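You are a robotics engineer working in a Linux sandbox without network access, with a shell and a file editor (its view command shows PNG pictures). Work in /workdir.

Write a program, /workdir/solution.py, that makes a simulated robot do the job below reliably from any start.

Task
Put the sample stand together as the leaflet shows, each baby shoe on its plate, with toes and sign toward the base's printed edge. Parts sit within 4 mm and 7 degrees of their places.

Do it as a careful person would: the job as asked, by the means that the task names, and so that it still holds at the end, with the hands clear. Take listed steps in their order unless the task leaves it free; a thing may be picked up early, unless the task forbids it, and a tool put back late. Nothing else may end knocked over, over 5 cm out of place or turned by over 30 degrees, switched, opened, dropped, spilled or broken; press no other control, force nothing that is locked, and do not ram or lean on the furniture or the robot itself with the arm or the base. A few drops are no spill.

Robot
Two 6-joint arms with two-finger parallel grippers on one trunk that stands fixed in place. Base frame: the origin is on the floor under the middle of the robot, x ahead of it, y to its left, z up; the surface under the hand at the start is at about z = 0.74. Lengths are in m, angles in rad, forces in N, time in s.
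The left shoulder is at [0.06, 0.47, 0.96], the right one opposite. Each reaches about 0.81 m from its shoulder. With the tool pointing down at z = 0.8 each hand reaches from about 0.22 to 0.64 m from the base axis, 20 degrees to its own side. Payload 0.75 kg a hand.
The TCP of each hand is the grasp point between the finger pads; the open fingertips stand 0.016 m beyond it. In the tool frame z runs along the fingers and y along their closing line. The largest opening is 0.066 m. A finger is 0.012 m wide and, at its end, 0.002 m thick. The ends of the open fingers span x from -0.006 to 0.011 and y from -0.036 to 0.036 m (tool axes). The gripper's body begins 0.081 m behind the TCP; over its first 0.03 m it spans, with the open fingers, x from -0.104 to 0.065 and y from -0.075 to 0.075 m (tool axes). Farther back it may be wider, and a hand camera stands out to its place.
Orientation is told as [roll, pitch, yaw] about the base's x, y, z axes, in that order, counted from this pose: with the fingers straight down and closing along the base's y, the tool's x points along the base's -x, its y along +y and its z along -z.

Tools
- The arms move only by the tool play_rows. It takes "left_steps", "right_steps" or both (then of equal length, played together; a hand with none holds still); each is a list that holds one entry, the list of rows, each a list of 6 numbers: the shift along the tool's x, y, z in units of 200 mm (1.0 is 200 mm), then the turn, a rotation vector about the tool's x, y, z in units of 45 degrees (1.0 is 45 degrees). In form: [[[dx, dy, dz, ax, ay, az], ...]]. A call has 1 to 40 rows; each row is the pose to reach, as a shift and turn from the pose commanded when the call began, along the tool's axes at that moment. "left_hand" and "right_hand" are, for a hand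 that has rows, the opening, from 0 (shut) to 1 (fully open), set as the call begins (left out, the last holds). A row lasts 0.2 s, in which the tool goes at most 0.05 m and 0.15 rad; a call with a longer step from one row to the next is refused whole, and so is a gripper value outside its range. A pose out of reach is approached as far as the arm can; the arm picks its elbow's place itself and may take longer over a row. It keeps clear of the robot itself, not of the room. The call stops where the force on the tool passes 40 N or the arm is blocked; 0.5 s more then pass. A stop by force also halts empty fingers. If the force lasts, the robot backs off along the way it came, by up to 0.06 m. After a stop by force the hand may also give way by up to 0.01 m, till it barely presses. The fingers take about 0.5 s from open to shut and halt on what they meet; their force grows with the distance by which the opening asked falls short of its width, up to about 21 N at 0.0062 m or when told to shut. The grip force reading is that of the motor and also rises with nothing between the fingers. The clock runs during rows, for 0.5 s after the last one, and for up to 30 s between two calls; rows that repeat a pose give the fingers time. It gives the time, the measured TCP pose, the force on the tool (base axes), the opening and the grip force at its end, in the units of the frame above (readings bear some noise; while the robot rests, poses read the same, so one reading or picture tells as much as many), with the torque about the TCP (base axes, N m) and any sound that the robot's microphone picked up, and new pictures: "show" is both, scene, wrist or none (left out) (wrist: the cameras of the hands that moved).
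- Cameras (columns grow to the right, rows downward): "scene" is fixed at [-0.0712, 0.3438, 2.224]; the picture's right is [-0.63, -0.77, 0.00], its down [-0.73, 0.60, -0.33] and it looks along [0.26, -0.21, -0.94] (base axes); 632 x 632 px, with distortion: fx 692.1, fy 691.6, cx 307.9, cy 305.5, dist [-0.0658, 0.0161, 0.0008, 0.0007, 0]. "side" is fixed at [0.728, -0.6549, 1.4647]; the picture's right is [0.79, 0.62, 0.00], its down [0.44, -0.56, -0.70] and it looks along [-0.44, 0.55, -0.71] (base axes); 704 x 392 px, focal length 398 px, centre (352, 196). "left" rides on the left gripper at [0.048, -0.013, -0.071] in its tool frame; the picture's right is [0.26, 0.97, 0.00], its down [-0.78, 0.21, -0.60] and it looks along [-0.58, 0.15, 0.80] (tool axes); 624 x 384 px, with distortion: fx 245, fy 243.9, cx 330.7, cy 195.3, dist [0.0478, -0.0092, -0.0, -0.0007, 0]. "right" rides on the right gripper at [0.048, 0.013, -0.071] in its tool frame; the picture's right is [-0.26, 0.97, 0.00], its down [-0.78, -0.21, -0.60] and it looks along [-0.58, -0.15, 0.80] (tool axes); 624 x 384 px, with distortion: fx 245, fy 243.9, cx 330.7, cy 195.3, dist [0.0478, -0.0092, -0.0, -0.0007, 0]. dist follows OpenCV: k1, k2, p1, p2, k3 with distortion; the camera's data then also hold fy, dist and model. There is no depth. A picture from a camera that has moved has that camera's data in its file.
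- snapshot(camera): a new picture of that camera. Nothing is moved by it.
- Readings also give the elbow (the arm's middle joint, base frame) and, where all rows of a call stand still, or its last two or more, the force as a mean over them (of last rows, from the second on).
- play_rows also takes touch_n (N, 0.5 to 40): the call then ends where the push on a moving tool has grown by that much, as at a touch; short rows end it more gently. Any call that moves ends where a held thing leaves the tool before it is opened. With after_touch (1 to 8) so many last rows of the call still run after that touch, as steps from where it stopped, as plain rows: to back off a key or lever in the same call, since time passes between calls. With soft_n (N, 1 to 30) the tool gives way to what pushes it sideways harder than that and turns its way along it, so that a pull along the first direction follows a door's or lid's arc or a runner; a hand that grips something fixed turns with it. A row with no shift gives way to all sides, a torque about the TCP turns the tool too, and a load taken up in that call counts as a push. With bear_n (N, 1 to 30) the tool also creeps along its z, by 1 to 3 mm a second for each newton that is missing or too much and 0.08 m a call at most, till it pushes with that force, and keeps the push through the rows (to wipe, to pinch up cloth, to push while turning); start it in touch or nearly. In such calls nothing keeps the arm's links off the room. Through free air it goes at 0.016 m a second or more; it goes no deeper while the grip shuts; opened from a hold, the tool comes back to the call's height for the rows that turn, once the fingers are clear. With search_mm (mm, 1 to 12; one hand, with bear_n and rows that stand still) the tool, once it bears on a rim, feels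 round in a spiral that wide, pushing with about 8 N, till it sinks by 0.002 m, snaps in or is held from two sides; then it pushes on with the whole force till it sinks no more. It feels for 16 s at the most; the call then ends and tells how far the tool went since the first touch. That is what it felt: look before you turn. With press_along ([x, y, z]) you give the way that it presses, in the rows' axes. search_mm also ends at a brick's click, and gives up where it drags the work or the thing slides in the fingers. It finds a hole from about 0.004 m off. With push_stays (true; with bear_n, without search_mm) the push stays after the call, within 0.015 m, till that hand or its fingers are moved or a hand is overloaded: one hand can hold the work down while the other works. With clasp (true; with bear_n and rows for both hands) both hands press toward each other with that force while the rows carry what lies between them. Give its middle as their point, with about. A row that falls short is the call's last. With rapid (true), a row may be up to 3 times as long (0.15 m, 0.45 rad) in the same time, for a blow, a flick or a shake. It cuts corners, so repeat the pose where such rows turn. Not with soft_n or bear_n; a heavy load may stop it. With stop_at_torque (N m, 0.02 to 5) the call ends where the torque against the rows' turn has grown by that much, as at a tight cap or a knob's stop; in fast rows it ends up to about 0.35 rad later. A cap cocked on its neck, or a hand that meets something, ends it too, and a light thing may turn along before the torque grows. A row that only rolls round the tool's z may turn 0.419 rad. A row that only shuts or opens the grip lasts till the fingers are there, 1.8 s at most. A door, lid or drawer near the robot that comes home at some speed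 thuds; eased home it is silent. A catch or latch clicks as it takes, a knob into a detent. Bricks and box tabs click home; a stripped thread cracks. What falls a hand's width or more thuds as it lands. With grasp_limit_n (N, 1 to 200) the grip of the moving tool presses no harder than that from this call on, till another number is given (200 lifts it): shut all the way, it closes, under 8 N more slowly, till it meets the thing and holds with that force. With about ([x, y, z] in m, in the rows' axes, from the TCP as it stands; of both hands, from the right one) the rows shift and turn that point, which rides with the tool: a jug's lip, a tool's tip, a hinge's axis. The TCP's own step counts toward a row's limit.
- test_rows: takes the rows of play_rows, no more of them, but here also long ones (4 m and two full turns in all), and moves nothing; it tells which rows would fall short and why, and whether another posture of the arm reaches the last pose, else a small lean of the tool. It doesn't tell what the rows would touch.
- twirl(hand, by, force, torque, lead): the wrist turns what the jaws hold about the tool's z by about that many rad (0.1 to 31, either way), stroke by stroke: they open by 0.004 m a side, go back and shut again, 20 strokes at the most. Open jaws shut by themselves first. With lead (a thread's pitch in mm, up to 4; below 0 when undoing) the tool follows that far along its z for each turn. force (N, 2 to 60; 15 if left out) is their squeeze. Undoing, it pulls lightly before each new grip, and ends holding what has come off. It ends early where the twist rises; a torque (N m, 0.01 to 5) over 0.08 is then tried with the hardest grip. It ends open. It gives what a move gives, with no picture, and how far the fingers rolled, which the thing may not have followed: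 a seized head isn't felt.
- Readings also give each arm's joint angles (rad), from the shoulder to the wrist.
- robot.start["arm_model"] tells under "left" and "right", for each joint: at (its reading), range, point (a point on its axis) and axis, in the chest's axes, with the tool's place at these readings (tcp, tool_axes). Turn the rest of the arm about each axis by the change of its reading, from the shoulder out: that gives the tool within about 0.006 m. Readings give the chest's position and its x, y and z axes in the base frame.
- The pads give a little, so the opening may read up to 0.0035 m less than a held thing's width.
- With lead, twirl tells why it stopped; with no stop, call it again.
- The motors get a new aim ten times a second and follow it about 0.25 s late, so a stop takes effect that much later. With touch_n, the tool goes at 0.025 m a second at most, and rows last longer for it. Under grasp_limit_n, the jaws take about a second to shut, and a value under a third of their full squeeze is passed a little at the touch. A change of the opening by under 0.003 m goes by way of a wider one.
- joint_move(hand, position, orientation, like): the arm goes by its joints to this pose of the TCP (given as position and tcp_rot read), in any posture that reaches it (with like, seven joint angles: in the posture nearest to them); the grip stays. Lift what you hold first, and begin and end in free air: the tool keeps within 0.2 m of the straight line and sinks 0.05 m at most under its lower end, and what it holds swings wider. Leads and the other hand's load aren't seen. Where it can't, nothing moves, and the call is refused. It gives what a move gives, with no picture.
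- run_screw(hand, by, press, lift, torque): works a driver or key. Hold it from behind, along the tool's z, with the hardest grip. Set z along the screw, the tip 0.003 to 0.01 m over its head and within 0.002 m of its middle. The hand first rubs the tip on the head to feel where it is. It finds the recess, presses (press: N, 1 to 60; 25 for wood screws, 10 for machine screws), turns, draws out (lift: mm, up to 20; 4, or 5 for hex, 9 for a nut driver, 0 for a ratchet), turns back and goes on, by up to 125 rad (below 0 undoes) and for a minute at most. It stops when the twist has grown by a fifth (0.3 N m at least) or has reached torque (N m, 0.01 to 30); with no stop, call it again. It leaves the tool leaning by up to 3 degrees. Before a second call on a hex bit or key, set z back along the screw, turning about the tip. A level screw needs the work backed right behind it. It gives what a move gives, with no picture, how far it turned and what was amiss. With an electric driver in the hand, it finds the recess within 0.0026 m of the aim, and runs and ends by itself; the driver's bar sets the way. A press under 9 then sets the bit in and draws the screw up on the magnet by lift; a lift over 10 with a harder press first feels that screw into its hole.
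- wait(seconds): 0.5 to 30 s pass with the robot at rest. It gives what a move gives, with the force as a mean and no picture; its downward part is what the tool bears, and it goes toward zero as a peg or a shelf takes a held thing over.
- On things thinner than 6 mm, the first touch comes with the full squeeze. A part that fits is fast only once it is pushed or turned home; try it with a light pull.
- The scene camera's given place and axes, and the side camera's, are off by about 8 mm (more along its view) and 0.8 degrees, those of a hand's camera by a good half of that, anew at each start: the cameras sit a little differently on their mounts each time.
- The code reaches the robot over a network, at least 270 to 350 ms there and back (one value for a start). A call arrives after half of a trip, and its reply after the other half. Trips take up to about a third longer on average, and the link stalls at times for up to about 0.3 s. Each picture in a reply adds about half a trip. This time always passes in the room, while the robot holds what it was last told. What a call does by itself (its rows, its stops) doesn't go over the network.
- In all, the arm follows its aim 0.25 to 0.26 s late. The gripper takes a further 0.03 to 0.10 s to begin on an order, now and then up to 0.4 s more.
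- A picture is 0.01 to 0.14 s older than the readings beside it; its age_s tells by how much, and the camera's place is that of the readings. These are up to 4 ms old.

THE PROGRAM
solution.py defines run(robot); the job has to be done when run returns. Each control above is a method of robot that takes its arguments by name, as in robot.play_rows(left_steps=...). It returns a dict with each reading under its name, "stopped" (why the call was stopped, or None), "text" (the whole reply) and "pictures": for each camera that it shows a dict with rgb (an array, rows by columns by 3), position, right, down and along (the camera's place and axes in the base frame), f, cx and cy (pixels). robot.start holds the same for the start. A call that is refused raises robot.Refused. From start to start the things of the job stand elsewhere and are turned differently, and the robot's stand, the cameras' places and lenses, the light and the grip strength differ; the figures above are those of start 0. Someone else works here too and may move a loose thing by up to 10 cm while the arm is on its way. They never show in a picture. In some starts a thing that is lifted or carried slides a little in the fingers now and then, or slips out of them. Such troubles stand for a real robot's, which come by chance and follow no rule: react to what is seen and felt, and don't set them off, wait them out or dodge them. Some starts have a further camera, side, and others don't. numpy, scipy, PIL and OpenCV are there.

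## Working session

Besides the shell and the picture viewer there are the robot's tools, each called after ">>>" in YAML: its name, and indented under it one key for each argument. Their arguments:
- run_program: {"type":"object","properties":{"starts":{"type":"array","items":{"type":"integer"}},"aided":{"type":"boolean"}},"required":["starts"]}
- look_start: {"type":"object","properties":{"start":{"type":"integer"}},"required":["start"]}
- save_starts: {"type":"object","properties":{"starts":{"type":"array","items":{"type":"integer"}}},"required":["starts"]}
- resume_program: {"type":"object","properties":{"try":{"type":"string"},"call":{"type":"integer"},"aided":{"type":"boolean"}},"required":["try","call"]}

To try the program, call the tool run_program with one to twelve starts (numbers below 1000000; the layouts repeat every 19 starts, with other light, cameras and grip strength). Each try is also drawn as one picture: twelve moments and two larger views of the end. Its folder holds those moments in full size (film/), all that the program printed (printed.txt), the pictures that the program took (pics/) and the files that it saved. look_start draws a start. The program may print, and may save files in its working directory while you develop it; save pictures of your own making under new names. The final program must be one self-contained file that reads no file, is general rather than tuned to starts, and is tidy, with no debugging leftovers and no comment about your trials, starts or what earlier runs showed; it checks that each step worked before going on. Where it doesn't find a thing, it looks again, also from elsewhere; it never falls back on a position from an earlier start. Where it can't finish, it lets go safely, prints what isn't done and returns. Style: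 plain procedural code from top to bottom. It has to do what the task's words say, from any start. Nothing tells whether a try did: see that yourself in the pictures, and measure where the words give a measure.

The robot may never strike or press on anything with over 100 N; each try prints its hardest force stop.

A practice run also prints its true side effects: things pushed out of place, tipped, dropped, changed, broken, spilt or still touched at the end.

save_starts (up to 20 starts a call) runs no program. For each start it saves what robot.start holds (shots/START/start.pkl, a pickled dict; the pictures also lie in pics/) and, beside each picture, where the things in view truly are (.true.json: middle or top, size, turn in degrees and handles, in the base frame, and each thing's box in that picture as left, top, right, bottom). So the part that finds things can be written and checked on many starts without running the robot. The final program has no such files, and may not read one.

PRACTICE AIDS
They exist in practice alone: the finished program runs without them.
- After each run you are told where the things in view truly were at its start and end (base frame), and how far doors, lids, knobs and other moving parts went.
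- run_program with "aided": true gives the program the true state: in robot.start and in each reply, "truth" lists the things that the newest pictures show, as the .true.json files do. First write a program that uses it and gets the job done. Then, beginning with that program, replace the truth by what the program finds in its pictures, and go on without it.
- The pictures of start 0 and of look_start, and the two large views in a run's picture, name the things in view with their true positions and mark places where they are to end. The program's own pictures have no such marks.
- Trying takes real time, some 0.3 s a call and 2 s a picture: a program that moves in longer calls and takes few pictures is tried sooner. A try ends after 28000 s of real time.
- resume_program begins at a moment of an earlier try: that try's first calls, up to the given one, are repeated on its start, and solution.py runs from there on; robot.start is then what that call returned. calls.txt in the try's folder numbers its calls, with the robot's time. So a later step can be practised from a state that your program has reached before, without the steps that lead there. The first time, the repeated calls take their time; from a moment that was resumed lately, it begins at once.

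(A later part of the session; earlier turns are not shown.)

```bash
cd /workdir; cat src/c_filter.py src/f_motion.py; cat trace.py; cat dev.py; cat ed.py; cat ld.py; cat sm.py
```

```text
# ---------------------------------------------------------------- what is known, and how well
# Every thing and camera is a node with a pose in its parent (None is the room). An arm is a
# node too: its joints read off by a steady amount plus a drift that changes with posture.

WORLD = Bag()
JOINT_ERROR = np.array([0.015, 0.006, 0.006, 0.03, 0.03, 0.03])
JOINT_DRIFT = np.array([0.0012, 0.0015, 0.002, 0.004, 0.004, 0.005])


def spread(turns, shifts):
    return np.r_[np.broadcast_to(turns, 3), np.broadcast_to(shifts, 3)]


def add_state(sigmas):
    start = len(WORLD.cov)
    WORLD.cov = np.pad(WORLD.cov, (0, len(sigmas)))
    WORLD.cov[start:, start:] = np.diag(np.square(sigmas))
    return slice(start, len(WORLD.cov))


def add_node(name, parent, local, sigmas):
    node = Bag(name=name, side=None, parent=parent, local=local, at=add_state(sigmas))
    WORLD.nodes.append(node)
    return node


def add_arm(side, q):
    arm = Bag(name=side + " hand", side=side, parent=None, q=q, error=np.zeros(12),
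              at=add_state(np.r_[JOINT_ERROR, JOINT_DRIFT]))
    WORLD.nodes.append(arm)
    return arm


def joint_error(arm):
    return arm.error[:6] + arm.error[6:]


def true_joints(arm):
    return arm.q + joint_error(arm)


def where(node):
    if node is None:
        return np.eye(4)
    if node.side:
        return forward(node.side, true_joints(node))
    return where(node.parent) @ node.local


def relative(node, other):
    return inverse(where(other)) @ where(node)


def chain(node):
    return [node] + chain(node.parent) if node else []


def rides_on(node, other):
    return any(n is other for n in chain(node))


def holder_of(part):
    return part.parent if part.parent and part.parent.side else None


def sensitivity(node, other):
    """How the state moves a node against another, as a twist in the node's own axes."""
    h = np.zeros((6, len(WORLD.cov)))
    for sign, start in ((1, node), (-1, other)):
        for n in chain(start):
            h[:, n.at] += sign * (np.tile(joint_twists(n.side, true_joints(n)), 2) if n.side else adjoint(where(n)))
    return adjoint(inverse(where(node))) @ h


def doubt(node, other):
    h = sensitivity(node, other)
    return h @ WORLD.cov @ h.T


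def correct(step):
    for node in WORLD.nodes:
        if node.side:
            node.error = node.error + step[node.at]
        else:
            node.local = node.local @ from_twist(step[node.at])


def measure(h, miss, sigmas):
    """Kalman update: h times the state's error was found to be miss."""
    total = h @ WORLD.cov @ h.T + np.diag(np.square(sigmas))
    gain = np.linalg.solve(total, h @ WORLD.cov).T
    correct(gain @ miss)
    WORLD.cov = WORLD.cov - gain @ total @ gain.T


def believe(node, other, local, sigmas):
    """Take in that a node stands at a pose in another, within sigmas along its own axes."""
    measure(sensitivity(node, other), to_twist(inverse(relative(node, other)) @ local), sigmas)


def loosen(node, sigmas, about=np.eye(4)):
    """The node may have moved in its parent, by so much along the axes of a pose in it."""
    a = adjoint(about)
    WORLD.cov[node.at, node.at] += a @ np.diag(np.square(sigmas)) @ a.T


def relocate(node, parent, local, sigmas):
    """Forget where a node was."""
    node.parent, node.local = parent, local
    WORLD.cov[node.at, :], WORLD.cov[:, node.at] = 0, 0
    loosen(node, sigmas)


def attach(node, parent):
    """Give a node another parent and leave it where it is."""
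    change = np.eye(len(WORLD.cov))
    change[node.at] = sensitivity(node, parent)
    node.local, node.parent = relative(node, parent), parent
    WORLD.cov = change @ WORLD.cov @ change.T


def set_joints(arm, q):
    kept = np.exp(-np.linalg.norm(q - arm.q) / 1.2 - 0.01 * bool(np.any(q != arm.q)))
    drift = slice(arm.at.start + 6, arm.at.stop)
    arm.q, arm.error[6:] = q, arm.error[6:] * kept
    WORLD.cov[drift, :] *= kept
    WORLD.cov[:, drift] *= kept
    WORLD.cov[drift, drift] += np.diag(JOINT_DRIFT**2 * (1 - kept**2))


# ---------------------------------------------------------------- moving the arms
# The joints are soft and stick, so each is aimed past its goal by the lag that it has
# shown in that direction. The shoulder's lag grows with the reach.

OPENING = 0.066
JOINT_LAG = np.array([(-0.002, -0.027, -0.015, -0.003, -0.004, -0.0035), (0.002, -0.003, 0.0005, 0.003, 0.004, 0.0035)])


class Trouble(Exception):
    """A step didn't work, and may be tried again."""


class Defeat(Exception):
    """The job can't be finished."""


def read_pose(reply, side):
    return pose(Rotation.from_euler("xyz", reply[side + "_tcp_rot"]).as_matrix(), reply[side + "_position"]) @ TOOL_DOWN


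def note(reply):
    for side, arm in WORLD.arms.items():
        set_joints(arm, solve(side, read_pose(reply, side)))
        arm.width = reply[side + "_grip_width"]
    return reply


def lag_scale(arm, q):
    frames = links(arm.side, q)
    out = [np.hypot(*(frames[j][:2, 3] - SHOULDER[arm.side][:2])) for j in (2, 3, 6)]
    return np.array([1, 0.25 + 0.75 * np.dot(out, (0.35, 0.5, 0.15)) / 0.35, 1, 1, 1, 1])


def play(arm, aims, **extra):
    """Send joint aims as rows, in as many calls as it takes."""
    poses = [arm.aim]
    for aim in aims:
        poses += list(straight(poses[-1], forward(arm.side, aim), 0.048, 0.14))
    for first in range(1, len(poses), 40):
        part, last = poses[first:first + 40], first + 40 >= len(poses)
        twists = [to_twist(inverse(arm.aim) @ p) for p in part]
        rows = [[*map(float, t[3:] / 0.2), *map(float, t[:3] / (np.pi / 4))] for t in twists]
        options = {key: value for key, value in extra.items() if last or key != "show"}
        reply = note(WORLD.robot.play_rows(**{arm.side + "_steps": [rows]}, **options))
        arm.aim = part[-1]
        if reply["stopped"]:
            arm.aim, arm.in_step = read_pose(reply, arm.side), False
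            raise Trouble(f"the {arm.name} was stopped: {reply['stopped']}")
    return reply


def follow(arm, path, opening=None, rest=2, free=True, **extra):
    """Lead the arm through true joint angles. In free air, learn from where it arrives."""
    q, aims = arm.q, []
    lead = solve(arm.side, arm.aim) - q
    way = np.zeros(6)
    for goal in np.asarray(path) - joint_error(arm):
        low, high = arm.lag * lag_scale(arm, goal)
        way = np.sign(goal - q) * (np.abs(goal - q) > 0.0003)
        idle = np.clip(lead, 0.8 * low + 0.2 * high, 0.2 * low + 0.8 * high)
        lead = np.where(way > 0, high, np.where(way < 0, low, idle))
        aims.append(goal + lead)
        q = np.where(way != 0, goal, q)
    if opening is not None:
        extra[arm.side + "_hand"] = float(np.clip(opening / OPENING, 0, 1))
    reply = play(arm, aims + aims[-1:] * rest, **extra)
    if free:
        miss = np.clip(goal - arm.q, -0.006, 0.006) / lag_scale(arm, goal)
        arm.lag += 0.25 * miss * (np.array([way < 0, way > 0]) + 0.3 * (way != 0))
        arm.lag[1] = np.maximum(arm.lag[1], arm.lag[0] + 0.4 * (JOINT_LAG[1] - JOINT_LAG[0]))
    return reply


def glide(arm, goals, step=0.01, **options):
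    """Move the hand in straight lines through these poses."""
    poses = [where(arm)]
    for goal in goals:
        poses += list(straight(poses[-1], goal, step, min(0.1, step * 8)))
    path = solve(arm.side, np.array(poses[1:]))
    if joint_room(path).min() < -0.12:
        raise Trouble(f"the {arm.name} can't reach")
    return follow(arm, path, **options)


def rise(arm, height, step):
    """Lift the hand; where that is out of reach, let it lean as it goes."""
    hand = where(arm)
    leans = turn(unit(np.cross(Z, SHOULDER[arm.side] - hand[:3, 3])), (0, 0.05, -0.05, 0.1, -0.1, 0.2, -0.2))
    goals = shift(*hand[:3, 3] + Z * height) @ leans @ pose(hand[:3, :3])
    return glide(arm, [goals[np.argmax(np.minimum(joint_room(solve(arm.side, goals)), -0.03))]], step)


def settle(arm, goal, point=0 * Z, within=0.0004, tries=5, **options):
    """Bring the hand to a pose, and go on correcting till a point of it is on the spot."""
    for _ in range(tries):
        glide(arm, [goal], **options)
        miss = apply(where(arm), point[None])[0] - apply(goal, point[None])[0]
        if np.hypot(*miss[:2]) < within and abs(miss[2]) < within * 2.5:
            break


def set_fingers(arm, opening, **extra):
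    """Open or shut the fingers with the arm at ease."""
    aim = arm.q + arm.lag.mean(0) * lag_scale(arm, arm.q)
    return play(arm, [aim] * 5, **{arm.side + "_hand": float(np.clip(opening / OPENING, 0, 1))}, **extra)


def get_in_step(arm):
    """After a stop the robot's aim isn't known: give it one in absolute terms."""
    aim = forward(arm.side, arm.q + arm.lag.mean(0) * lag_scale(arm, arm.q))
    angles = Rotation.from_matrix((aim @ TOOL_DOWN)[:3, :3]).as_euler("xyz")
    try:
        note(WORLD.robot.joint_move(hand=arm.side, position=aim[:3, 3].tolist(), orientation=angles.tolist()))
    except WORLD.robot.Refused as refusal:
        print(f"the {arm.name} keeps its last aim: {refusal}")
    arm.aim, arm.in_step = aim, True


import sys,traceback,functools
_run=run; LOG=open('trace.txt','w')
def say(*a): print(*a,file=LOG,flush=True)
_print=print
def print(*a,**k):
    _print(*a,**k)
    if 'file' not in k: say('!!',*a)
def last_truth():
    T={}
    for n,k,r in WORLD.log[-3:] or []:
        for name in {t['name'] for t in r.get('truth',[])}: T[name]=[t for t in r['truth'] if t['name']==name]
    return [t for v in T.values() for t in v]
def err(t):
    e=truth_of(t,last_truth()) if t.known else None
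    if not e: return '-'
    b=WORLD.things['base']; eb=truth_of(b,[x for n,k,r in WORLD.log[::-1] for x in r.get('truth',[]) if x['name']=='stand base'][:1]) if b.known and t is not b else None
    d=e[0]-(eb[0] if eb else 0)
    return '('+','.join(f'{v:.0f}' for v in d)+f')y{e[1]:.0f}t{e[2]["tilt"]}'
def brief(v):
    if isinstance(v,Bag): return getattr(v,'name',None) or ('grip '+gdesc(v) if hasattr(v,'held') else getattr(v,'what','.'))
    if isinstance(v,np.ndarray) and v.shape==(4,4): return str(v[:3,3]*1e3)
    return '' if isinstance(v,(dict,list,np.ndarray)) else str(v)
def gdesc(g):
    H=g.held; p=apply(H,PINCH[None])[0]; return f"({p[0]*1e3:.0f},{p[1]*1e3:.0f},{p[2]*1e3:.0f})p{np.degrees(np.arctan2(-H[2,0],-H[2,2])):.0f}s{g.slant:.1f}"
def traced(n):
    f=globals()[n]
    def g(*a,**k):
        if n!='watch': say(f'#{len(WORLD.log)}',n,*[brief(v) for v in a])
        for v in a[::-1]:
            if isinstance(v,Bag) and hasattr(v,'kind') and n!='find_again': WORLD.focus=v
        if n in('find_again','recover'): dump(n)
        r=f(*a,**k)
        if n=='set_in': say('   seated',SEAT[0])
        if n=='watch' and not a[0].watched: say('!! unwatched')
        if n=='check_stand': say('   final',*[f'{x[:4]} {offset_from_seat(WORLD.things[x])*U}' for x in (*SHOE_PLATES,'sign')])
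        if n=='find_again': say('   found',r,f'{a[0].support:.2f}',err(a[0]))
        return r
    globals()[n]=g
for n in('pick','put','pass_over','set_in','find_again','recover','watch','check_stand','clear_hands'): traced(n)
SEAT=[0]; _is=is_seated
def is_seated(p):
    SEAT[0]=offset_from_seat(p)*U; return _is(p)
def dump(tag):
    flat=lambda n:{k:(('@',v.name) if isinstance(v,Bag) and hasattr(v,'at') else vars(v) if k=='grip' else v) for k,v in vars(n).items() if k not in('shape','fit','rays')}
    pickle.dump(dict(nodes=[flat(n) for n in WORLD.nodes],cov=WORLD.cov,unknown=WORLD.unknown,spots=getattr(WORLD,'table_spots',None)),open(f'st/{len(WORLD.log):03d}{tag}.pkl','wb'))
os.makedirs('st',exist_ok=True)
FITS={}; _track=track
def track(view,thing):
    r=_track(view,thing)
    if r is not None: FITS[view.camera.name,thing.name]=(r,thing.fit)
    else: FITS.pop((view.camera.name,thing.name),None)
    return r
def after_look(views,tag):
    t=getattr(WORLD,'focus',None)
    if t is None: return
    o=f'  #{len(WORLD.log)} {tag} w{views[-1].camera.parent.width*1e3:.1f}'
    fs=lambda x:','.join((lambda r:'-' if not r else f'{"T" if r[0] else "F"}{r[1].support*100:.0f}/{r[1].surprise:.0f}')(FITS.get((v.camera.name,x.name))) for v in views)
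    for x in [t]+([seat_of(t.name)[0]] if t.name in sum(ALL,[]) and (holder_of(t) or t.parent) else []): o+=f" | {x.name[:6]} {fs(x)} {err(x)}"
    o+=''.join(f' [{x.name} {fs(x)}]' for x in WORLD.things.values() if x.seen is False and x is not t)
    say(o)
    for v,s in zip(views[::-1],('','w')):
        cv2.imwrite(f'o{len(WORLD.log):03d}{s}.jpg',overlay(v,[f[1] for (c,n),f in FITS.items() if c==v.camera.name])[::-1,::-1,::-1])
ALL=[list(s) for s in STEPS]
_rem,_rec,_conf=remember,recall,confirm
def remember(): return (*_rem(),dict(FITS))
def recall(m): _rec(m); FITS.clear(); FITS.update(m[2])
def confirm(arm,thing,reply=None):
    was=thing.local
    try: _conf(arm,thing,reply)
    finally:
        m=to_twist(inverse(was)@thing.local)*U; after_look(WORLD.last_views,'conf'+(f' MOVED{m}' if np.abs(m).max()>5 else ''))
_look,_hold,_glide,_find=look,check_hold,glide,find_everything
def look(arm,reply=None,skip=None):
    FITS.clear(); dump('look'); v=_look(arm,reply,skip); WORLD.last_views=v
    if skip is None: after_look(v,'look')
    return v
def check_hold(arm,part,reply=None):
    was=part.local; _hold(arm,part,reply); m=to_twist(inverse(was)@part.local)*U
    after_look(WORLD.last_views,'hold'+(f' MOVED{m}' if np.abs(m).max()>1.5 else ''))
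def glide(arm,goals,*a,**k):
    r=_glide(arm,goals,*a,**k); t=getattr(WORLD,'focus',None)
    if k.get('free') is False and t and holder_of(t): say(f'    #{len(WORLD.log)} at',offset_from_seat(t)*U,'miss',(goals[-1][:3,3]-where(arm)[:3,3])*1e3)
    return r
def find_everything():
    try: _find()
    finally:
        o=''
        for th in WORLD.things.values():
            e=truth_of(th,WORLD.truth.values()) if th.known else None
            o+=f"{th.name} "+(f"{getattr(th,'support',0):.2f} " if th.known else 'MISSING ')+(f"{np.linalg.norm(e[0]):.0f}/{e[1]:.0f}; " if e else '; ')
        say(f'#{len(WORLD.log)} FOUND',o)
def run(robot):
    t0=time.time(); robot=tap(robot)
    try: _run(robot)
    except Exception: say('!!',traceback.format_exc()); _print(traceback.format_exc()[-400:])
    finally:
        say('real',round(time.time()-t0),'cpu',round(time.process_time()),'MB',resource.getrusage(resource.RUSAGE_SELF).ru_maxrss//1024); pickle.dump((robot.start,WORLD.log),open('log.pkl','wb'))
DROPS={19:[('short post','lift'),('pink shoe','hover')],20:[('long post','hover')],21:[('sign post','lift')],22:[('middle plate','hover')],
 23:[('medium post','lift'),('yellow shoe','lift')],25:[('blue shoe','hover')],27:[('high plate','hover'),('short post','hover')],28:[('sign','lift'),('sign post','hover')]}
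DROPS=DROPS.get(int(os.getcwd().split('start')[-1]) if 'start' in os.getcwd() else -1,[])
def force_drop(arm,part,stage):
    if (part.name,stage) in DROPS and holder_of(part) is arm:
        DROPS.remove((part.name,stage)); say('!! FORCED DROP',part.name,stage)
        set_fingers(arm,arm.width+.008); set_fingers(arm,0); check_hold(arm,part)
_pick,_watch=pick,watch
def pick(arm,part,grip): _pick(arm,part,grip); force_drop(arm,part,'lift')
def watch(arm,part,*a): force_drop(arm,part,'hover'); _watch(arm,part,*a)
import pickle,glob,time,sys,os,resource
np.set_printoptions(precision=1,suppress=True,linewidth=170)
NM={'stand base':'base','shoe plate':'plate','purple sign':'sign','sign block':'block','post rack':'rack','yellow baby shoe':'yellow shoe','pink baby shoe':'pink shoe','light blue baby shoe':'blue shoe'}
U=np.array([57.3,57.3,57.3,1e3,1e3,1e3])
def tpose(t):
    n=NM.get(t['name'],t['name']); s=SHAPES[n]; c=(s.low+s.high)/2
    P=pose(position=t['centre'])@turn(Z,np.radians(t['yaw']))@pose(position=-c)
    if P[2,3]<.747: P[2,3]=.746 if n=='sign' else .745 if P[2,3]>.743 else .74
    return n,P
def overlay(view,fits,sc=2):
    im=cv2.resize((255*(view.rgb/255.)**.7).astype(np.uint8),None,fx=sc,fy=sc,interpolation=cv2.INTER_CUBIC)
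    for f in fits:
        if f is None: continue
        for u,w in zip(f.lines.pixels,f.worth):
            cv2.circle(im,tuple(int(x) for x in np.round(((u+.5)*sc-.5)*16)),14,(0,255,0) if w>.4 else (0,80,255) if w>.12 else (255,0,0),-1,cv2.LINE_AA,4)
    return im
def truth_of(th,T):
    c=middle(th); tt=[t for t in T if th.kind==NM.get(t['name'],t['name']) and 'size' in t]
    if not tt: return None
    t=min(tt,key=lambda t:np.linalg.norm(t['centre']-c)); R=where(th); yaw=np.degrees(np.arctan2(R[1,0],R[0,0]))
    m=90 if th.kind in POST_LENGTH else 180 if th.kind in('sign post','rack','block') else 360
    return (c-t['centre'])*1e3,(yaw-t['yaw']+m/2)%m-m/2,t
def tap(robot):
    """log all replies"""
    WORLD.log=[]; WORLD.truth={}
    def keep(r):
        for t in r.get('truth',[]):
            if 'size' in t: WORLD.truth[t['name'],tuple(t['centre'])]=t
    keep(robot.start)
    R=Bag(start=robot.start,Refused=robot.Refused)
    def wrap(n):
        def f(**k):
            r=getattr(robot,n)(**k); keep(r)
            WORLD.log.append((n,k,{**r,'pictures':{c:{**p,'rgb':None} for c,p in r.get('pictures',{}).items()}}))
            for c,p in r.get('pictures',{}).items(): cv2.imwrite(f'st/{len(WORLD.log):03d}{c}.png',p['rgb'][...,::-1])
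            return r
        return f
    for n in('play_rows','snapshot','joint_move','wait'): setattr(R,n,wrap(n))
    return R
def aid_init():
    k=0
    for t in WORLD.truth.values():
        n,P=tpose(t); key=n
        if n=='plate': k+=1; key=f'plate {k}'
        th=add_thing(key,n); relocate(th,None,P,spread((.002,.002,.02),(.003,.003,.0003))); th.known=True
    WORLD.unknown=[]
SHOT=[0]
def shot(view,tag):
    SHOT[0]+=1; cv2.imwrite(f'o{SHOT[0]:02d}_{tag}.png',overlay(view,[t.fit for t in WORLD.things.values() if getattr(t,'seen',None) is not None])[::-1,::-1,::-1])
def sub(f,a,b,n=1):
    f='/workdir/'+f; s=open(f).read(); assert s.count(a)>=1,(f,a); open(f,'w').write(s.replace(a,b) if n==0 else s.replace(a,b,n))
def block(f,a,b,new):
    f='/workdir/'+f; s=open(f).read(); i=s.index(a); j=s.index(b,i+1) if b else len(s); open(f,'w').write(s[:i]+new+s[j:])
import glob,os
os.environ['OMP_NUM_THREADS']=os.environ['OPENBLAS_NUM_THREADS']='1'
for f in sorted(glob.glob('/workdir/src/[a-z]_*.py')): exec(compile(open(f).read(),f,'exec'))
exec(open('/workdir/dev.py').read())
from mont import sheet
def open_run(r,s):
    global RUN,START,LOGS
    RUN=f'/workdir/runs/{r:03d}_start{s}'; START,LOGS=pickle.load(open(RUN+'/log.pkl','rb'))
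    WORLD.cov,WORLD.nodes,WORLD.arms,WORLD.cameras,WORLD.things,WORLD.unknown=np.zeros((0,0)),[],{},{},{},[]
    for side in SIDES:
        arm=WORLD.arms[side]=add_arm(side,solve(side,read_pose(START,side)))
        arm.camera,arm.lag=add_camera(side,START['pictures'][side],arm),JOINT_LAG.copy(); arm.width,arm.near,arm.watched=START[side+'_grip_width'],False,False
def reply(k):
    r=dict(LOGS[k-1][2]); r['pictures']={c:{**p,'rgb':np.ascontiguousarray(cv2.imread(f'{RUN}/st/{k:03d}{c}.png')[...,::-1])} for c,p in r['pictures'].items()}; return r
def load_state(k,tag='look'):
    d=pickle.load(open(f'{RUN}/st/{k:03d}{tag}.pkl','rb')); rays={n:c.rays for n,c in WORLD.cameras.items()}
    nodes=[Bag(**n) for n in d['nodes']]; by={n.name:n for n in nodes}
    for n in nodes:
        for a,v in list(vars(n).items()):
            if isinstance(v,tuple) and len(v)==2 and v[0]=='@': setattr(n,a,by[v[1]])
        if hasattr(n,'grip'): n.grip=Bag(**n.grip)
        if hasattr(n,'kind'): n.shape=SHAPES[n.kind]; n.fit=None; n.failures=getattr(n,'failures',[])
        if n.name in rays: n.rays=rays[n.name]
    WORLD.nodes,WORLD.cov,WORLD.unknown,WORLD.table_spots=nodes,d['cov'],d['unknown'],d['spots']
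    WORLD.arms={n.side:n for n in nodes if n.side}; WORLD.things={n.name:n for n in nodes if hasattr(n,'kind')}; WORLD.cameras={n.name:n for n in nodes if n.name in rays}
def truth_at(k):
    T={}
    for n,a,r in LOGS[:k]:
        for name in {t['name'] for t in r.get('truth',[])}: T[name]=[t for t in r['truth'] if t['name']==name]
    return [t for v in T.values() for t in v]
"""summary of runs: python3 sm.py RUN [starts]"""
import pickle,sys,glob,re,numpy as np
np.set_printoptions(precision=0,suppress=True,linewidth=170)
NOM={'short post':[(-100,-25,32.5)],'medium post':[(0,-25,47.5)],'long post':[(100,-25,62.5)],'sign post':[(0,82,96)],'shoe plate':[(-100,-25,58.5),(0,-25,88.5),(100,-25,118.5)],
 'yellow baby shoe':[(-100,-20.5,98.5)],'pink baby shoe':[(0,-20.5,128.5)],'light blue baby shoe':[(100,-20.5,158.5)],'purple sign':[(0,82,210)]}
for run in sorted(glob.glob(f'/workdir/runs/{int(sys.argv[1]):03d}_*'),key=lambda r:int(r.split('start')[-1])):
    s=run.split('start')[-1]
    if sys.argv[2:] and s not in sys.argv[2:]: continue
    L=open(run+'/trace.txt').read().split('\n'); print('=====',s,L[-2]); last=''
    for l in L:
        m=re.match(r' *#(\d+)',l); last=m.group(1) if m else last
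        if 'FOUND' in l:
            bad=[p for p in l.split('FOUND')[1].split(';') if 'MISSING' in p or (re.search(r'(\d+)/(-?\d+)',p) and 'leaflet' not in p and (int(re.search(r'(\d+)/(-?\d+)',p)[1])>14 or abs(int(re.search(r'(\d+)/(-?\d+)',p)[2]))>6))]
            print(l.split('FOUND')[0],'found',';'.join(bad))
        elif l.startswith('!!') or '   found' in l or l.startswith('  File') or 'Error' in l: print(last,l[:150])
        elif re.search(r'^#\d+ (put|pass_over)',l): print(l[:70])
        elif 'MOVED' in l and max(abs(float(x)) for x in re.search(r'MOVED\[(.*?)\]',l)[1].split())>4.5: print(re.sub(r'\s+',' ',l)[:130])
    att={}
    cur=None
    for l in L:
        m=re.match(r'#\d+ set_in \w+ hand (.*) \d',l)
        if m: cur=m[1]
        if ' at [' in l and cur and 'shoe' not in cur:
            v=[float(x) for x in re.search(r'at \[(.*?)\]',l)[1].split()]; att.setdefault(cur,[]).append(np.hypot(v[0],v[1])>4)
    print('  rounds',{k:int(sum(v)) for k,v in att.items() if sum(v)>=5})
    try: start,log=pickle.load(open(run+'/log.pkl','rb'))
    except Exception: continue
    T={}
    for n,a,r in log:
        for name in {t['name'] for t in r.get('truth',[])}: T[name]=[t for t in r['truth'] if t['name']==name]
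    if 'stand base' not in T: continue
    B=T['stand base'][0]; y=np.radians(B['yaw']); R=np.array([[np.cos(y),np.sin(y),0],[-np.sin(y),np.cos(y),0],[0,0,1]]); o=''
    for name in NOM:
        for t in T.get(name,[]):
            p=R@(np.array(t['centre'])-B['centre'])*1e3+(0,0,12); d=min((p-n for n in NOM[name]),key=np.linalg.norm)
            m=90 if 'post' in name else 360; dy=(t['yaw']-B['yaw']+(0 if 'sign' in name else 180)+m/2)%m-m/2
            if np.linalg.norm(d)>2.2 or abs(dy)>3 or t['tilt']>1 or 'baby' in name or 'purple' in name: o+=f" {name[:6]} ({d[0]:.0f},{d[1]:.0f},{d[2]:.0f})y{dy:.0f}t{t['tilt']};"
    print('  end:',o)
```

```bash
cd /workdir; grep -n "^def \|^[A-Z_]* = " src/d_vision.py src/b_shapes.py src/a_geometry.py | cut -c1-170; sed -n '/^def fit_lines/,/^def track_fingers/p' src/d_vision.py; cat gl.py; cat d1.py
```

```text
src/d_vision.py:4:PEDESTAL = np.array([[(-0.4, -0.64, TABLE), (0.21, 0.64, 0.86)]])
src/d_vision.py:7:def add_camera(name, picture, arm):
src/d_vision.py:26:def project(camera, points):
src/d_vision.py:36:def in_frame(camera, points, border=3):
src/d_vision.py:41:def sample(image, pixels):
src/d_vision.py:46:def enter_solid(planes, eye, rays, grow=0.0):
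src/d_vision.py:54:def enter_boxes(boxes, eye, rays, grow=0.0):
src/d_vision.py:60:def enter_things(blockers, eye, rays):
src/d_vision.py:71:def enter_fingers(camera_in_hand, width, rays, grow):
src/d_vision.py:77:def enter_balls(centres, radii, eye, rays):
src/d_vision.py:83:def arm_balls(side, q):
src/d_vision.py:94:def make_view(camera, picture):
src/d_vision.py:110:def covered(view, pixels, distance):
src/d_vision.py:115:def view_pose(view):
src/d_vision.py:122:def smooth(view):
src/d_vision.py:129:def likeness(rgb, camera, colour):
src/d_vision.py:141:FINE = 0.5
src/d_vision.py:143:MIRRORS = {"black": 0.11, "wood": 0.07}
src/d_vision.py:146:def pixel_lines(camera, placed, points, directions, outward):
src/d_vision.py:158:def first_hit(shape, eye, rays):
src/d_vision.py:171:def outline(view, shape, placed, blockers):
src/d_vision.py:200:def edge_profiles(view, lines, reach):
src/d_vision.py:223:def search_twist(lines, score, mean, cov):
src/d_vision.py:241:def nearest_edges(edges, score, expected, gate):
src/d_vision.py:256:def fit_lines(view, lines_at, cov):
src/d_vision.py:288:def blockers_of(*left_out):
src/d_vision.py:292:def take_in(h, cov, fit):
src/d_vision.py:300:def track(view, thing):
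src/d_vision.py:315:NEEDED_SUPPORT = dict(white=0.25, paper=0.15, wood=0.4, plate=0.3, black=0.35, slate=0.3, sign=0.3, yellow=0.33, pink=0.33, blue=0.33)
src/d_vision.py:318:def finger_lines(camera, width, twist):
src/d_vision.py:333:def track_fingers(arm, picture):
src/d_vision.py:345:def guess_white(views):
src/d_vision.py:352:def balance_white(view, base):
src/b_shapes.py:5:COLOURS = {"yellow": ((0.04, 0.15), (-0.9, -0.33), (-1.4, 0.2)),
src/b_shapes.py:28:def box(x, y, z, bevel=0.0):
src/b_shapes.py:38:def slab(outline, levels):
src/b_shapes.py:43:def spaced(a, b, step):
src/b_shapes.py:48:def make_shape(colour, solids, creased=(), front=None, step=0.003, slack=0.0002):
src/b_shapes.py:79:def paint(shape, patches):
src/b_shapes.py:100:HOLES = {"short post": (-0.1, -0.025), "medium post": (0, -0.025), "long post": (0.1, -0.025), "sign post": (0, 0.082)}
src/b_shapes.py:104:SLOT_WALL = np.array([(x, y, z) for x in (-0.02, 0.02) for y, z in (
src/b_shapes.py:106:SOLE = [(-0.07, 0.007), (-0.0675, 0.0143), (-0.063, 0.02), (-0.054, 0.0242), (-0.04, 0.0253), (-0.015, 0.025),
src/b_shapes.py:111:def add_rims(shape, rims, holes):
src/b_shapes.py:123:def base_shape():
src/b_shapes.py:132:def plate_shape():
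src/b_shapes.py:141:SHOE_RINGS = np.array([
src/b_shapes.py:164:STRAP = np.array([
src/b_shapes.py:168:LOOP = np.array([(-663, -636, -662, -727, -764, -756, -692), (430, 520, 641, 661, 616, 556, 504)]).T / 10000
src/b_shapes.py:169:TRIMS = {"yellow": ("grey", "grey"), "pink": ("rose", "blush"), "blue": ("lilac", "lilac")}
src/b_shapes.py:172:def shoe_shape(colour):
src/b_shapes.py:191:SHAPES = {name: make_shape("wood", [box(POST, POST, (0, length), 0.0006)], creased=(0,), step=0.002)
src/b_shapes.py:205:SHEET = shift(y=-0.0965) @ turn(X, np.radians(63))
src/b_shapes.py:209:FINGER = make_shape("black", [
src/b_shapes.py:215:FINGER_EDGES = [((0.0092, 0.0037, 0.0116), (0.0170, 0.0210, -0.0277), Y),
src/a_geometry.py:18:TABLE = 0.74
src/a_geometry.py:19:SIDES = ("left", "right")
src/a_geometry.py:21:RANDOM = np.random.default_rng(1)
src/a_geometry.py:34:def pose(rotation=np.eye(3), position=(0, 0, 0)):
src/a_geometry.py:41:def shift(x=0.0, y=0.0, z=0.0):
src/a_geometry.py:45:def turn(axis, angle):
src/a_geometry.py:52:def skew(v):
src/a_geometry.py:56:def unit(v):
src/a_geometry.py:60:def inverse(a):
src/a_geometry.py:65:def apply(a, points):
src/a_geometry.py:69:def from_twist(twist):
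src/a_geometry.py:74:def to_twist(a):
src/a_geometry.py:78:def adjoint(a):
src/a_geometry.py:85:def apart(a, b):
src/a_geometry.py:91:def straight(a, b, step, angle_step=0.1):
src/a_geometry.py:101:SHOULDER = {"left": np.array([0.06, 0.47, 0.96]), "right": np.array([0.06, -0.47, 0.96])}
src/a_geometry.py:103:JOINT_AXES = (Z, Y, Y, Z, Y, Z)
src/a_geometry.py:104:JOINT_LOW = np.array([-2.2, -1.4, 0.33, -2.0, 0.13, -2.95])
src/a_geometry.py:105:JOINT_HIGH = np.array([2.2, 1.225, 2.85, 2.0, 2.12, 2.95])
src/a_geometry.py:106:TOOL_DOWN = turn(Y, np.pi)
src/a_geometry.py:109:def links(side, q):
src/a_geometry.py:118:def forward(side, q):
src/a_geometry.py:122:def solve(side, tcp):
src/a_geometry.py:137:def joint_room(q):
src/a_geometry.py:141:def bend_of(q):
src/a_geometry.py:145:def joint_twists(side, q):
def fit_lines(view, lines_at, cov):
    """Fit edges to a picture. lines_at(twist) gives them; cov is the doubt about that twist."""
    twist, prior = np.zeros(6), np.linalg.inv(cov)
    for stage in range(4):
        lines = lines_at(twist)
        if lines is None:
            return None
        wide = np.sqrt(np.sum(lines.pull @ cov * lines.pull, 1)).mean()
        reach = int(np.clip(3 * wide / (1, 5, 20, 40)[stage], 4, 60))
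        edges, score = edge_profiles(view, lines, reach)
        step = np.zeros(6)
        if stage == 0 and wide > 0.7:
            twist = search_twist(lines, score, twist, cov)
            continue
        noise = np.hypot(0.3, lines.slack * lines.scale)
        # A last unknown takes up edges that all look a little too far out or in.
        pull = np.c_[lines.pull, noise * lines.outer]
        for gate in (3.0, 2.5, 2.0) if stage == 1 else (2.0, 2.0):
            offset, worth = nearest_edges(edges, score, lines.pull @ step[:6], gate * noise + 0.3)
            miss = (offset - pull[:, :len(step)] @ step) / noise
            weight = lines.weight * np.minimum(worth * 2.5, 1) / (1 + (miss / 2) ** 2) / noise**2 * 0.4
            total = pull.T @ (pull * weight[:, None]) + np.diag(np.r_[np.zeros(6), 1.5])
            total[:6, :6] += prior
            step = np.linalg.solve(total, pull.T @ (weight * offset) - np.r_[prior @ twist, 0])
        twist = to_twist(from_twist(twist) @ from_twist(step))
    full = np.where(lines.outer, 1, 0.3) * lines.weight
    # The support counts edges of the right colour; the firmness counts edges of any colour.
    firmness = np.average(np.minimum(worth * np.where(lines.outer, 2.5, 4), 1), weights=np.where(lines.outer, 1, 0.6) * lines.weight)
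    return Bag(twist=twist, cov=np.linalg.inv(total)[:6, :6], size=full.sum(), lines=lines, worth=worth,
               support=worth @ lines.weight / full.sum(), firmness=firmness, surprise=twist @ prior @ twist)


def blockers_of(*left_out):
    return [(t.shape, where(t)) for t in WORLD.things.values() if t.known and t not in left_out]


def take_in(h, cov, fit):
    """Kalman update from a fit that began with the doubt cov."""
    gain = np.linalg.solve(cov, h @ WORLD.cov).T
    correct(gain @ fit.twist)
    WORLD.cov = WORLD.cov - gain @ (cov - fit.cov) @ gain.T
    WORLD.cov = (WORLD.cov + WORLD.cov.T) / 2


def track(view, thing):
    """Measure a thing in a view. True if it is there, False if not, None if the view can't tell."""
    camera = view.camera
    h, placed = sensitivity(thing, camera), relative(thing, camera)
    cov = h @ WORLD.cov @ h.T + np.diag(spread(0.002, thing.shape.slack) ** 2)
    blockers = [(shape, inverse(where(camera)) @ frame) for shape, frame in blockers_of(thing)]
    fit = thing.fit = fit_lines(view, lambda twist: outline(view, thing.shape, placed @ from_twist(twist), blockers), cov)
    if fit is None or fit.size < 8:
        return None
    if fit.support < NEEDED_SUPPORT[thing.shape.colour] or fit.surprise > 45:
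        return False if fit.size > 16 else None
    take_in(h, cov, fit)
    return True


NEEDED_SUPPORT = dict(white=0.25, paper=0.15, wood=0.4, plate=0.3, black=0.35, slate=0.3, sign=0.3, yellow=0.33, pink=0.33, blue=0.33)


def finger_lines(camera, width, twist):
    points, directions, outward = [], [], []
    for (a, b, out), count in zip(FINGER_EDGES, (14, 16, 4)):
        for side in ((1, 1, 1), (1, -1, 1)):
            points += list((np.linspace(a, b, count) + width / 2 * Y) * side)
            directions += [unit(np.subtract(b, a)) * side] * count
            outward += [out * side] * count
    placed = inverse(camera.local) @ from_twist(twist)
    keep = in_frame(camera, apply(placed, np.array(points)))
    lines = pixel_lines(camera, placed, *[np.array(a)[keep] for a in (points, directions, outward)])
    lines.outer, lines.hues, lines.weight = keep[keep], np.full(keep.sum(), HUES.index("dark")), np.ones(keep.sum())
    lines.polar, lines.slack = 1, 0.00005
    return lines


def track_fingers(arm, picture):
"""plan for fallen parts: python3 gl.py"""
exec(open('ld.py').read())
import re
t0=time.time(); WORLD.grips={kind: make_grips(kind) for kind in (*HOLES, "plate", *SHOE_PLATES, "sign")}
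print({k:(len(g.cost),int((g.slant==0).sum())) for k,g in WORLD.grips.items()},round(time.time()-t0,1))
rng=np.random.default_rng(0)
for name in sys.argv[1:]:
  out=[]
  for run,s in [(21,7),(21,10),(21,14),(21,16)]:
    open_run(run,s); tr=open(RUN+'/trace.txt').read(); K=int(re.search(r'#(\d+) pick \w+ hand '+name,tr)[1])
    k=max(x for x in (int(re.search(r'(\d+)look',f)[1]) for f in glob.glob(RUN+'/st/*look.pkl')) if x>0 and x<=K+3); load_state(k); part=WORLD.things[name]; home=middle(part)
    for rest in rests_of(part.kind)[1:3]:
      if rest[2,3]>.05 or apply(rest,part.shape.corners)[:,2].min()>.01: continue
      n=0
      while n<3:
        P=shift(*home[:2]+rng.normal(0,.05,2),TABLE)@turn(Z,rng.uniform(0,7))@rest; b=skin(part.shape)
        if clearance(apply(P,b[:,:3])[None],b[:,3],obstacles(part),table=False)[0]<.003: continue
        n+=1; part.local=P; st=next_step(part,goals_of(name)); out.append(f'{st.cost:.1f}')
  print(name,*out,flush=True)
exec(open('ld.py').read())
np.set_printoptions(precision=2)
open_run(22,21); load_state(208,'recover'); R=WORLD.arms['right']; L=WORLD.arms['left']
print('R',true_joints(R),where(R)[:3,3],'L',true_joints(L),where(L)[:3,3],'room',joint_room(true_joints(R)))
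q=true_joints(R)[None]; c,r=robot_balls('right',q,R.width)
print('obst',clearance(c,r,obstacles()),'other',ball_gaps(c,r,*robot_balls('left',true_joints(L),L.width)),'parked',free_room(R,PARKED['right'][None],R.width,obstacles()))
for t in WORLD.things.values():
    g=clearance(c,r,[(LEAFLET_STEPS if t.kind=='leaflet' else t.shape.boxes,where(t))],table=False)[0]
    if g<.06: print(t.name,g)
print('left parks',plan_travel(L,PARKED['left'],L.width) is not None)
WORLD.grips={kind: make_grips(kind) for kind in ("plate",)}
open_run(22,28); load_state(263,'recover'); part=WORLD.things['high plate']; arm=part.parent
grips=WORLD.grips['plate']; blocks=obstacles(part); grips=some_grips(grips,np.r_[part.grip.index,np.flatnonzero(grips.slant==0)]); grips.held[0]=inverse(part.local)
pl=table_places(part,blocks); put=grip_costs(arm,pl,grips,blocks); print(len(pl),'put',np.isfinite(put[:,0]).sum(),to_twist(inverse(part.grip.held)@grips.held[0])*U,part.grip.back)
hands=pl@grips.held[0]; print((joint_room(solve('left',hands))>.012).sum(), clearance(*robot_balls('left',solve('left',hands),.066),[]).max())
```

```bash
cd /workdir; cat runs/021_*/trace.txt runs/022_*/trace.txt runs/020_*/trace.txt | grep " hold" | awk -F'|' '{print $2}' | awk '{k=$1; v=$0; sub(/\(.*/,"",v); if (v ~ /T[0-9]/) t[k]++; else n[k]++} END{for(k in t) print k,t[k],n[k]+0}'; for f in runs/02[012]_*/trace.txt; do echo -n "$f: "; grep " hold" $f | awk -F'|' '{v=$2; sub(/\(.*/,"",v); if (v !~ /T[0-9]/) printf "%s;", substr($1,3,5) v}' | cut -c1-260; echo; done; python3 d1.py; python3 gl.py "low plate"; sed -n '/^HOLES/,/^SLOT_WALL/p;/^def plate_shape/,/^SHOE_RINGS/p' src/b_shapes.py
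```

```text
high 120 0
low 127 0
yellow 143 0
pink 145 0
middle 159 2
long 133 0
short 151 19
medium 142 0
blue 118 0
sign 238 2
runs/020_start0/trace.txt: #163  sign p F32/4 ;

runs/020_start1/trace.txt: 
runs/020_start10/trace.txt: #441  middle F6/0 ;#442  middle F11/0 ;

runs/020_start13/trace.txt: 
runs/020_start5/trace.txt: 
runs/020_start6/trace.txt: 
runs/020_start7/trace.txt: 
runs/020_start9/trace.txt: 
runs/021_start10/trace.txt: 
runs/021_start12/trace.txt: 
runs/021_start14/trace.txt: 
runs/021_start15/trace.txt: 
runs/021_start16/trace.txt: 
runs/021_start17/trace.txt: 
runs/021_start18/trace.txt: 
runs/021_start7/trace.txt: 
runs/022_start19/trace.txt: 
runs/022_start20/trace.txt: 
runs/022_start21/trace.txt: 
runs/022_start22/trace.txt: 
runs/022_start23/trace.txt: #471  sign - ;

runs/022_start25/trace.txt: 
runs/022_start27/trace.txt: #106  short  - ;#107  short  - ;#132  short  - ;#133  short  - ;#136  short  -,- ;#138  short  -,- ;#140  short  -,- ;#167  short  - ;#170  short  -,- ;#194  short  -,- ;#235  short  -,- ;#237  short  -,- ;#259  short  - ;#262  short  -,- ;#264  short  -,- ;#3

runs/022_start28/trace.txt: 
R [ 1.43  1.02  0.49 -0.4   1.3  -2.61] [0.22 0.16 0.91] L [-0.95  0.7   1.35  0.76  1.75 -2.34] [0.41 0.22 0.9 ] room 0.15611328525443502
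obst [0.03] other [0.02] parked [0.06]
left parks True
140 put 0 [-7.44 -0.27 -5.69  1.65 -0.67  2.51] 0.055
79 0.007411863704935517
{'short post': (1152, 400), 'medium post': (1136, 384), 'long post': (1072, 328), 'sign post': (464, 158), 'plate': (556, 126), 'yellow shoe': (345, 114), 'pink shoe': (345, 114), 'blue shoe': (345, 114), 'sign': (1646, 238)} 1.3
low plate inf inf inf inf inf inf inf inf inf inf inf inf
HOLES = {"short post": (-0.1, -0.025), "medium post": (0, -0.025), "long post": (0.1, -0.025), "sign post": (0, 0.082)}
POST, POST_LENGTH = 0.016, {"short post": 0.055, "medium post": 0.085, "long post": 0.115}
SOCKET_DEPTH, PLATE_TOP = 0.014, 0.019
SLOT_FLOOR, SIGN_POST_TOP = 0.17, 0.182
SLOT_WALL = np.array([(x, y, z) for x in (-0.02, 0.02) for y, z in (
def plate_shape():
    deck = (SOCKET_DEPTH, PLATE_TOP)
    solids = [slab(SOLE[:6], deck), slab(SOLE[5:7], deck), slab(SOLE[6:], deck),
              slab(SOLE[:4], (deck[0], 0.025)), box(0.028, 0.028, (0, deck[0]))]
    return make_shape("plate", solids, creased=(0, 1, 2), slack=0.0003)


# One half of a shoe, in tenths of a mm. Each row is a ring from the heel to the toe, going up from the
# sole and down inside: first the rings' x, then their y, then their z.
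SHOE_RINGS = np.array([
```

```bash
cd /workdir; cp -r src src_v5; grep -c "" runs/02[012]_*/trace.txt >/dev/null; for f in runs/01[5-9]_*/trace.txt runs/02[012]_*/trace.txt; do grep -H -A40 "find_again" $f | grep "find_again\|   found" | sed 's/runs\///;s/\/trace.txt//' | cut -c1-90; done | paste - - | cut -c1-170 | head -60; grep -n "BASE_TOP" src/b_shapes.py | head -2; grep -n "misses" src/*.py | cut -c1-150
```

```text
017_start16:#181 find_again high plate	017_start16-   found True 0.47 [0.4 2.2 0.6] y0.0 t0
017_start16:#312 find_again base	017_start16-   found True 0.70 [ 0.2  0.4 -0.1] y-0.1 t0
017_start16:#316 find_again sign	017_start16-   found False 0.38 -
017_start16:#341 find_again sign	017_start16-   found False 0.38 -
017_start16:#369 find_again sign	017_start16-   found False 0.38 -
017_start16:#397 find_again sign	017_start16-   found False 0.38 -
017_start16:#424 find_again sign	017_start16-   found False 0.38 -
017_start16:#454 find_again sign	017_start16-   found False 0.38 -
017_start16:#482 find_again sign	017_start16-   found False 0.38 -
017_start16:#510 find_again sign	017_start16-   found False 0.38 -
017_start16:#539 find_again sign	017_start16-   found False 0.38 -
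017_start16:#565 find_again sign	017_start16-   found False 0.38 -
017_start16:#592 find_again sign	017_start16-   found False 0.38 -
017_start16:#618 find_again sign	017_start16-   found False 0.38 -
017_start16:#647 find_again sign	017_start16-   found False 0.38 -
017_start16:#675 find_again sign	017_start16-   found False 0.38 -
019_start11:#212 find_again blue shoe	019_start11-   found True 0.60 (-3,-1,0)y3t0
019_start13:#80 find_again sign post	019_start13-   found True 0.81 (34,6,1)y77t0
019_start13:#166 find_again sign post	019_start13-   found True 0.76 (-4,1,0)y5t0
019_start13:#476 find_again blue shoe	019_start13-   found True 0.41 (1,-0,0)y1t0
019_start13:#559 find_again blue shoe	019_start13-   found False 0.33 -
019_start2:#480 find_again yellow shoe	019_start2-   found True 0.54 (3,-3,1)y-0t0
019_start3:#306 find_again yellow shoe	019_start3-   found True 0.45 (-1,1,0)y3t0
019_start4:#177 find_again rack	019_start4-   found True 0.54 -
019_start4:#288 find_again middle plate	019_start4-   found True 0.70 (1,-0,1)y-1t0
019_start8:#150 find_again sign post	019_start8-   found True 0.68 (15,-2,0)y65t0
020_start1:#48 find_again base	020_start1-   found True 0.78 (-2,-0,-0)y-0t0
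020_start10:#148 find_again medium post	020_start10-   found True 0.79 (-251,-104,-12)y-9t0
020_start10:#263 find_again long post	020_start10-   found True 0.68 (264,126,-16)y7t180
020_start10:#487 find_again middle plate	020_start10-   found True 0.60 (-0,-1,-1)y-6t8
020_start10:#555 find_again middle plate	020_start10-   found True 0.55 (2,1,-1)y-2t5
020_start10:#591 find_again middle plate	020_start10-   found True 0.60 (4,2,-1)y2t6
020_start5:#252 find_again blue shoe	020_start5-   found True 0.46 (0,1,1)y0t0
020_start6:#195 find_again high plate	020_start6-   found True 0.58 (2,2,1)y-1t0
020_start7:#171 find_again low plate	020_start7-   found True 0.58 (0,-0,1)y0t0
020_start9:#167 find_again sign post	020_start9-   found True 0.44 (-1,-8,-3)y7t9
020_start9:#183 find_again base	020_start9-   found True 0.72 (-0,9,-0)y0t0
020_start9:#293 find_again high plate	020_start9-   found True 0.65 (-3,-1,1)y1t0
021_start14:#344 find_again blue shoe	021_start14-   found True 0.63 (1,0,1)y0t0
021_start15:#174 find_again low plate	021_start15-   found True 0.68 (-0,3,1)y1t0
021_start17:#179 find_again low plate	021_start17-   found True 0.64 (6,0,1)y0t0
021_start18:#340 find_again pink shoe	021_start18-   found True 0.61 (2,0,1)y1t0
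022_start19:#54 find_again short post	022_start19-   found True 0.60 (4,1,-1)y4t0
022_start19:#210 find_again low plate	022_start19-   found True 0.68 (4,1,1)y0t0
022_start19:#415 find_again pink shoe	022_start19-   found False 0.41 -
022_start20:#134 find_again long post	022_start20-   found True 0.54 (-3,2,-4)y1t60
022_start20:#210 find_again low plate	022_start20-   found True 0.40 (3,2,-0)y-174t14
022_start21:#43 find_again sign post	022_start21-   found True 0.54 (2,-0,0)y-0t0
022_start22:#214 find_again middle plate	022_start22-   found False 0.38 -
022_start23:#109 find_again medium post	022_start23-   found True 0.69 (11,5,-3)y-35t0
022_start23:#200 find_again rack	022_start23-   found True 0.71 (0,-1,0)y-0t0
022_start23:#237 find_again low plate	022_start23-   found True 0.64 (1,0,1)y1t0
022_start23:#417 find_again yellow shoe	022_start23-   found True 0.61 (1,2,1)y0t0
022_start25:#192 find_again middle plate	022_start25-   found True 0.64 (2,2,1)y-1t0
022_start25:#322 find_again blue shoe	022_start25-   found False 0.41 -
022_start27:#121 find_again short post	022_start27-   found True 0.68 (5,-14,-7)y-1t90
022_start27:#351 find_again short post	022_start27-   found True 0.60 (0,-0,-3)y1t90
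022_start28:#142 find_again sign post	022_start28-   found True 0.71 (2,1,-5)y-0t79
99:BASE_TOP, HOLE, HOLE_FLOOR = 0.024, 0.0168, 0.005
125:    shape, rims = make_shape("white", [box(0.3, 0.21, (0, BASE_TOP), 0.012)]), []
src/e_find.py:24:    thing.troubles, thing.puts, thing.misses, thing.sightings, thing.failures = 0, 0, 0, 0, []
src/e_find.py:191:        thing.misses = 0
src/e_find.py:245:        thing.fit, thing.sightings, thing.seen, thing.misses = *best[2:], True, 0
src/h_look.py:20:            thing.misses = 0 if thing.seen else thing.misses + (thing.seen is False)
src/j_act.py:11:        thing.misses = 9
src/j_act.py:56:        part.misses = 9 * (holder_of(part) is None)
src/j_act.py:157:        if thing.seen is False and thing.misses > 1 and not host.seen:
src/j_act.py:158:            thing.misses = 9
src/j_act.py:323:        if thing is part and not thing.known or loose and thing.known and thing.misses > 3:
src/j_act.py:326:            thing.misses = 0
src/j_act.py:327:        elif thing is part and thing.misses > 3 and not holder_of(thing):
src/j_act.py:351:            if step and step.what in ("pick", "seat") and all(thing.misses < 9 for thing in WORLD.things.values()):
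src/j_act.py:382:        if part not in seen and part.misses:
src/j_act.py:386:            part.misses = 0 if found else 9
src/j_act.py:387:        part.placed = part.misses < 9 and is_seated(part)
```

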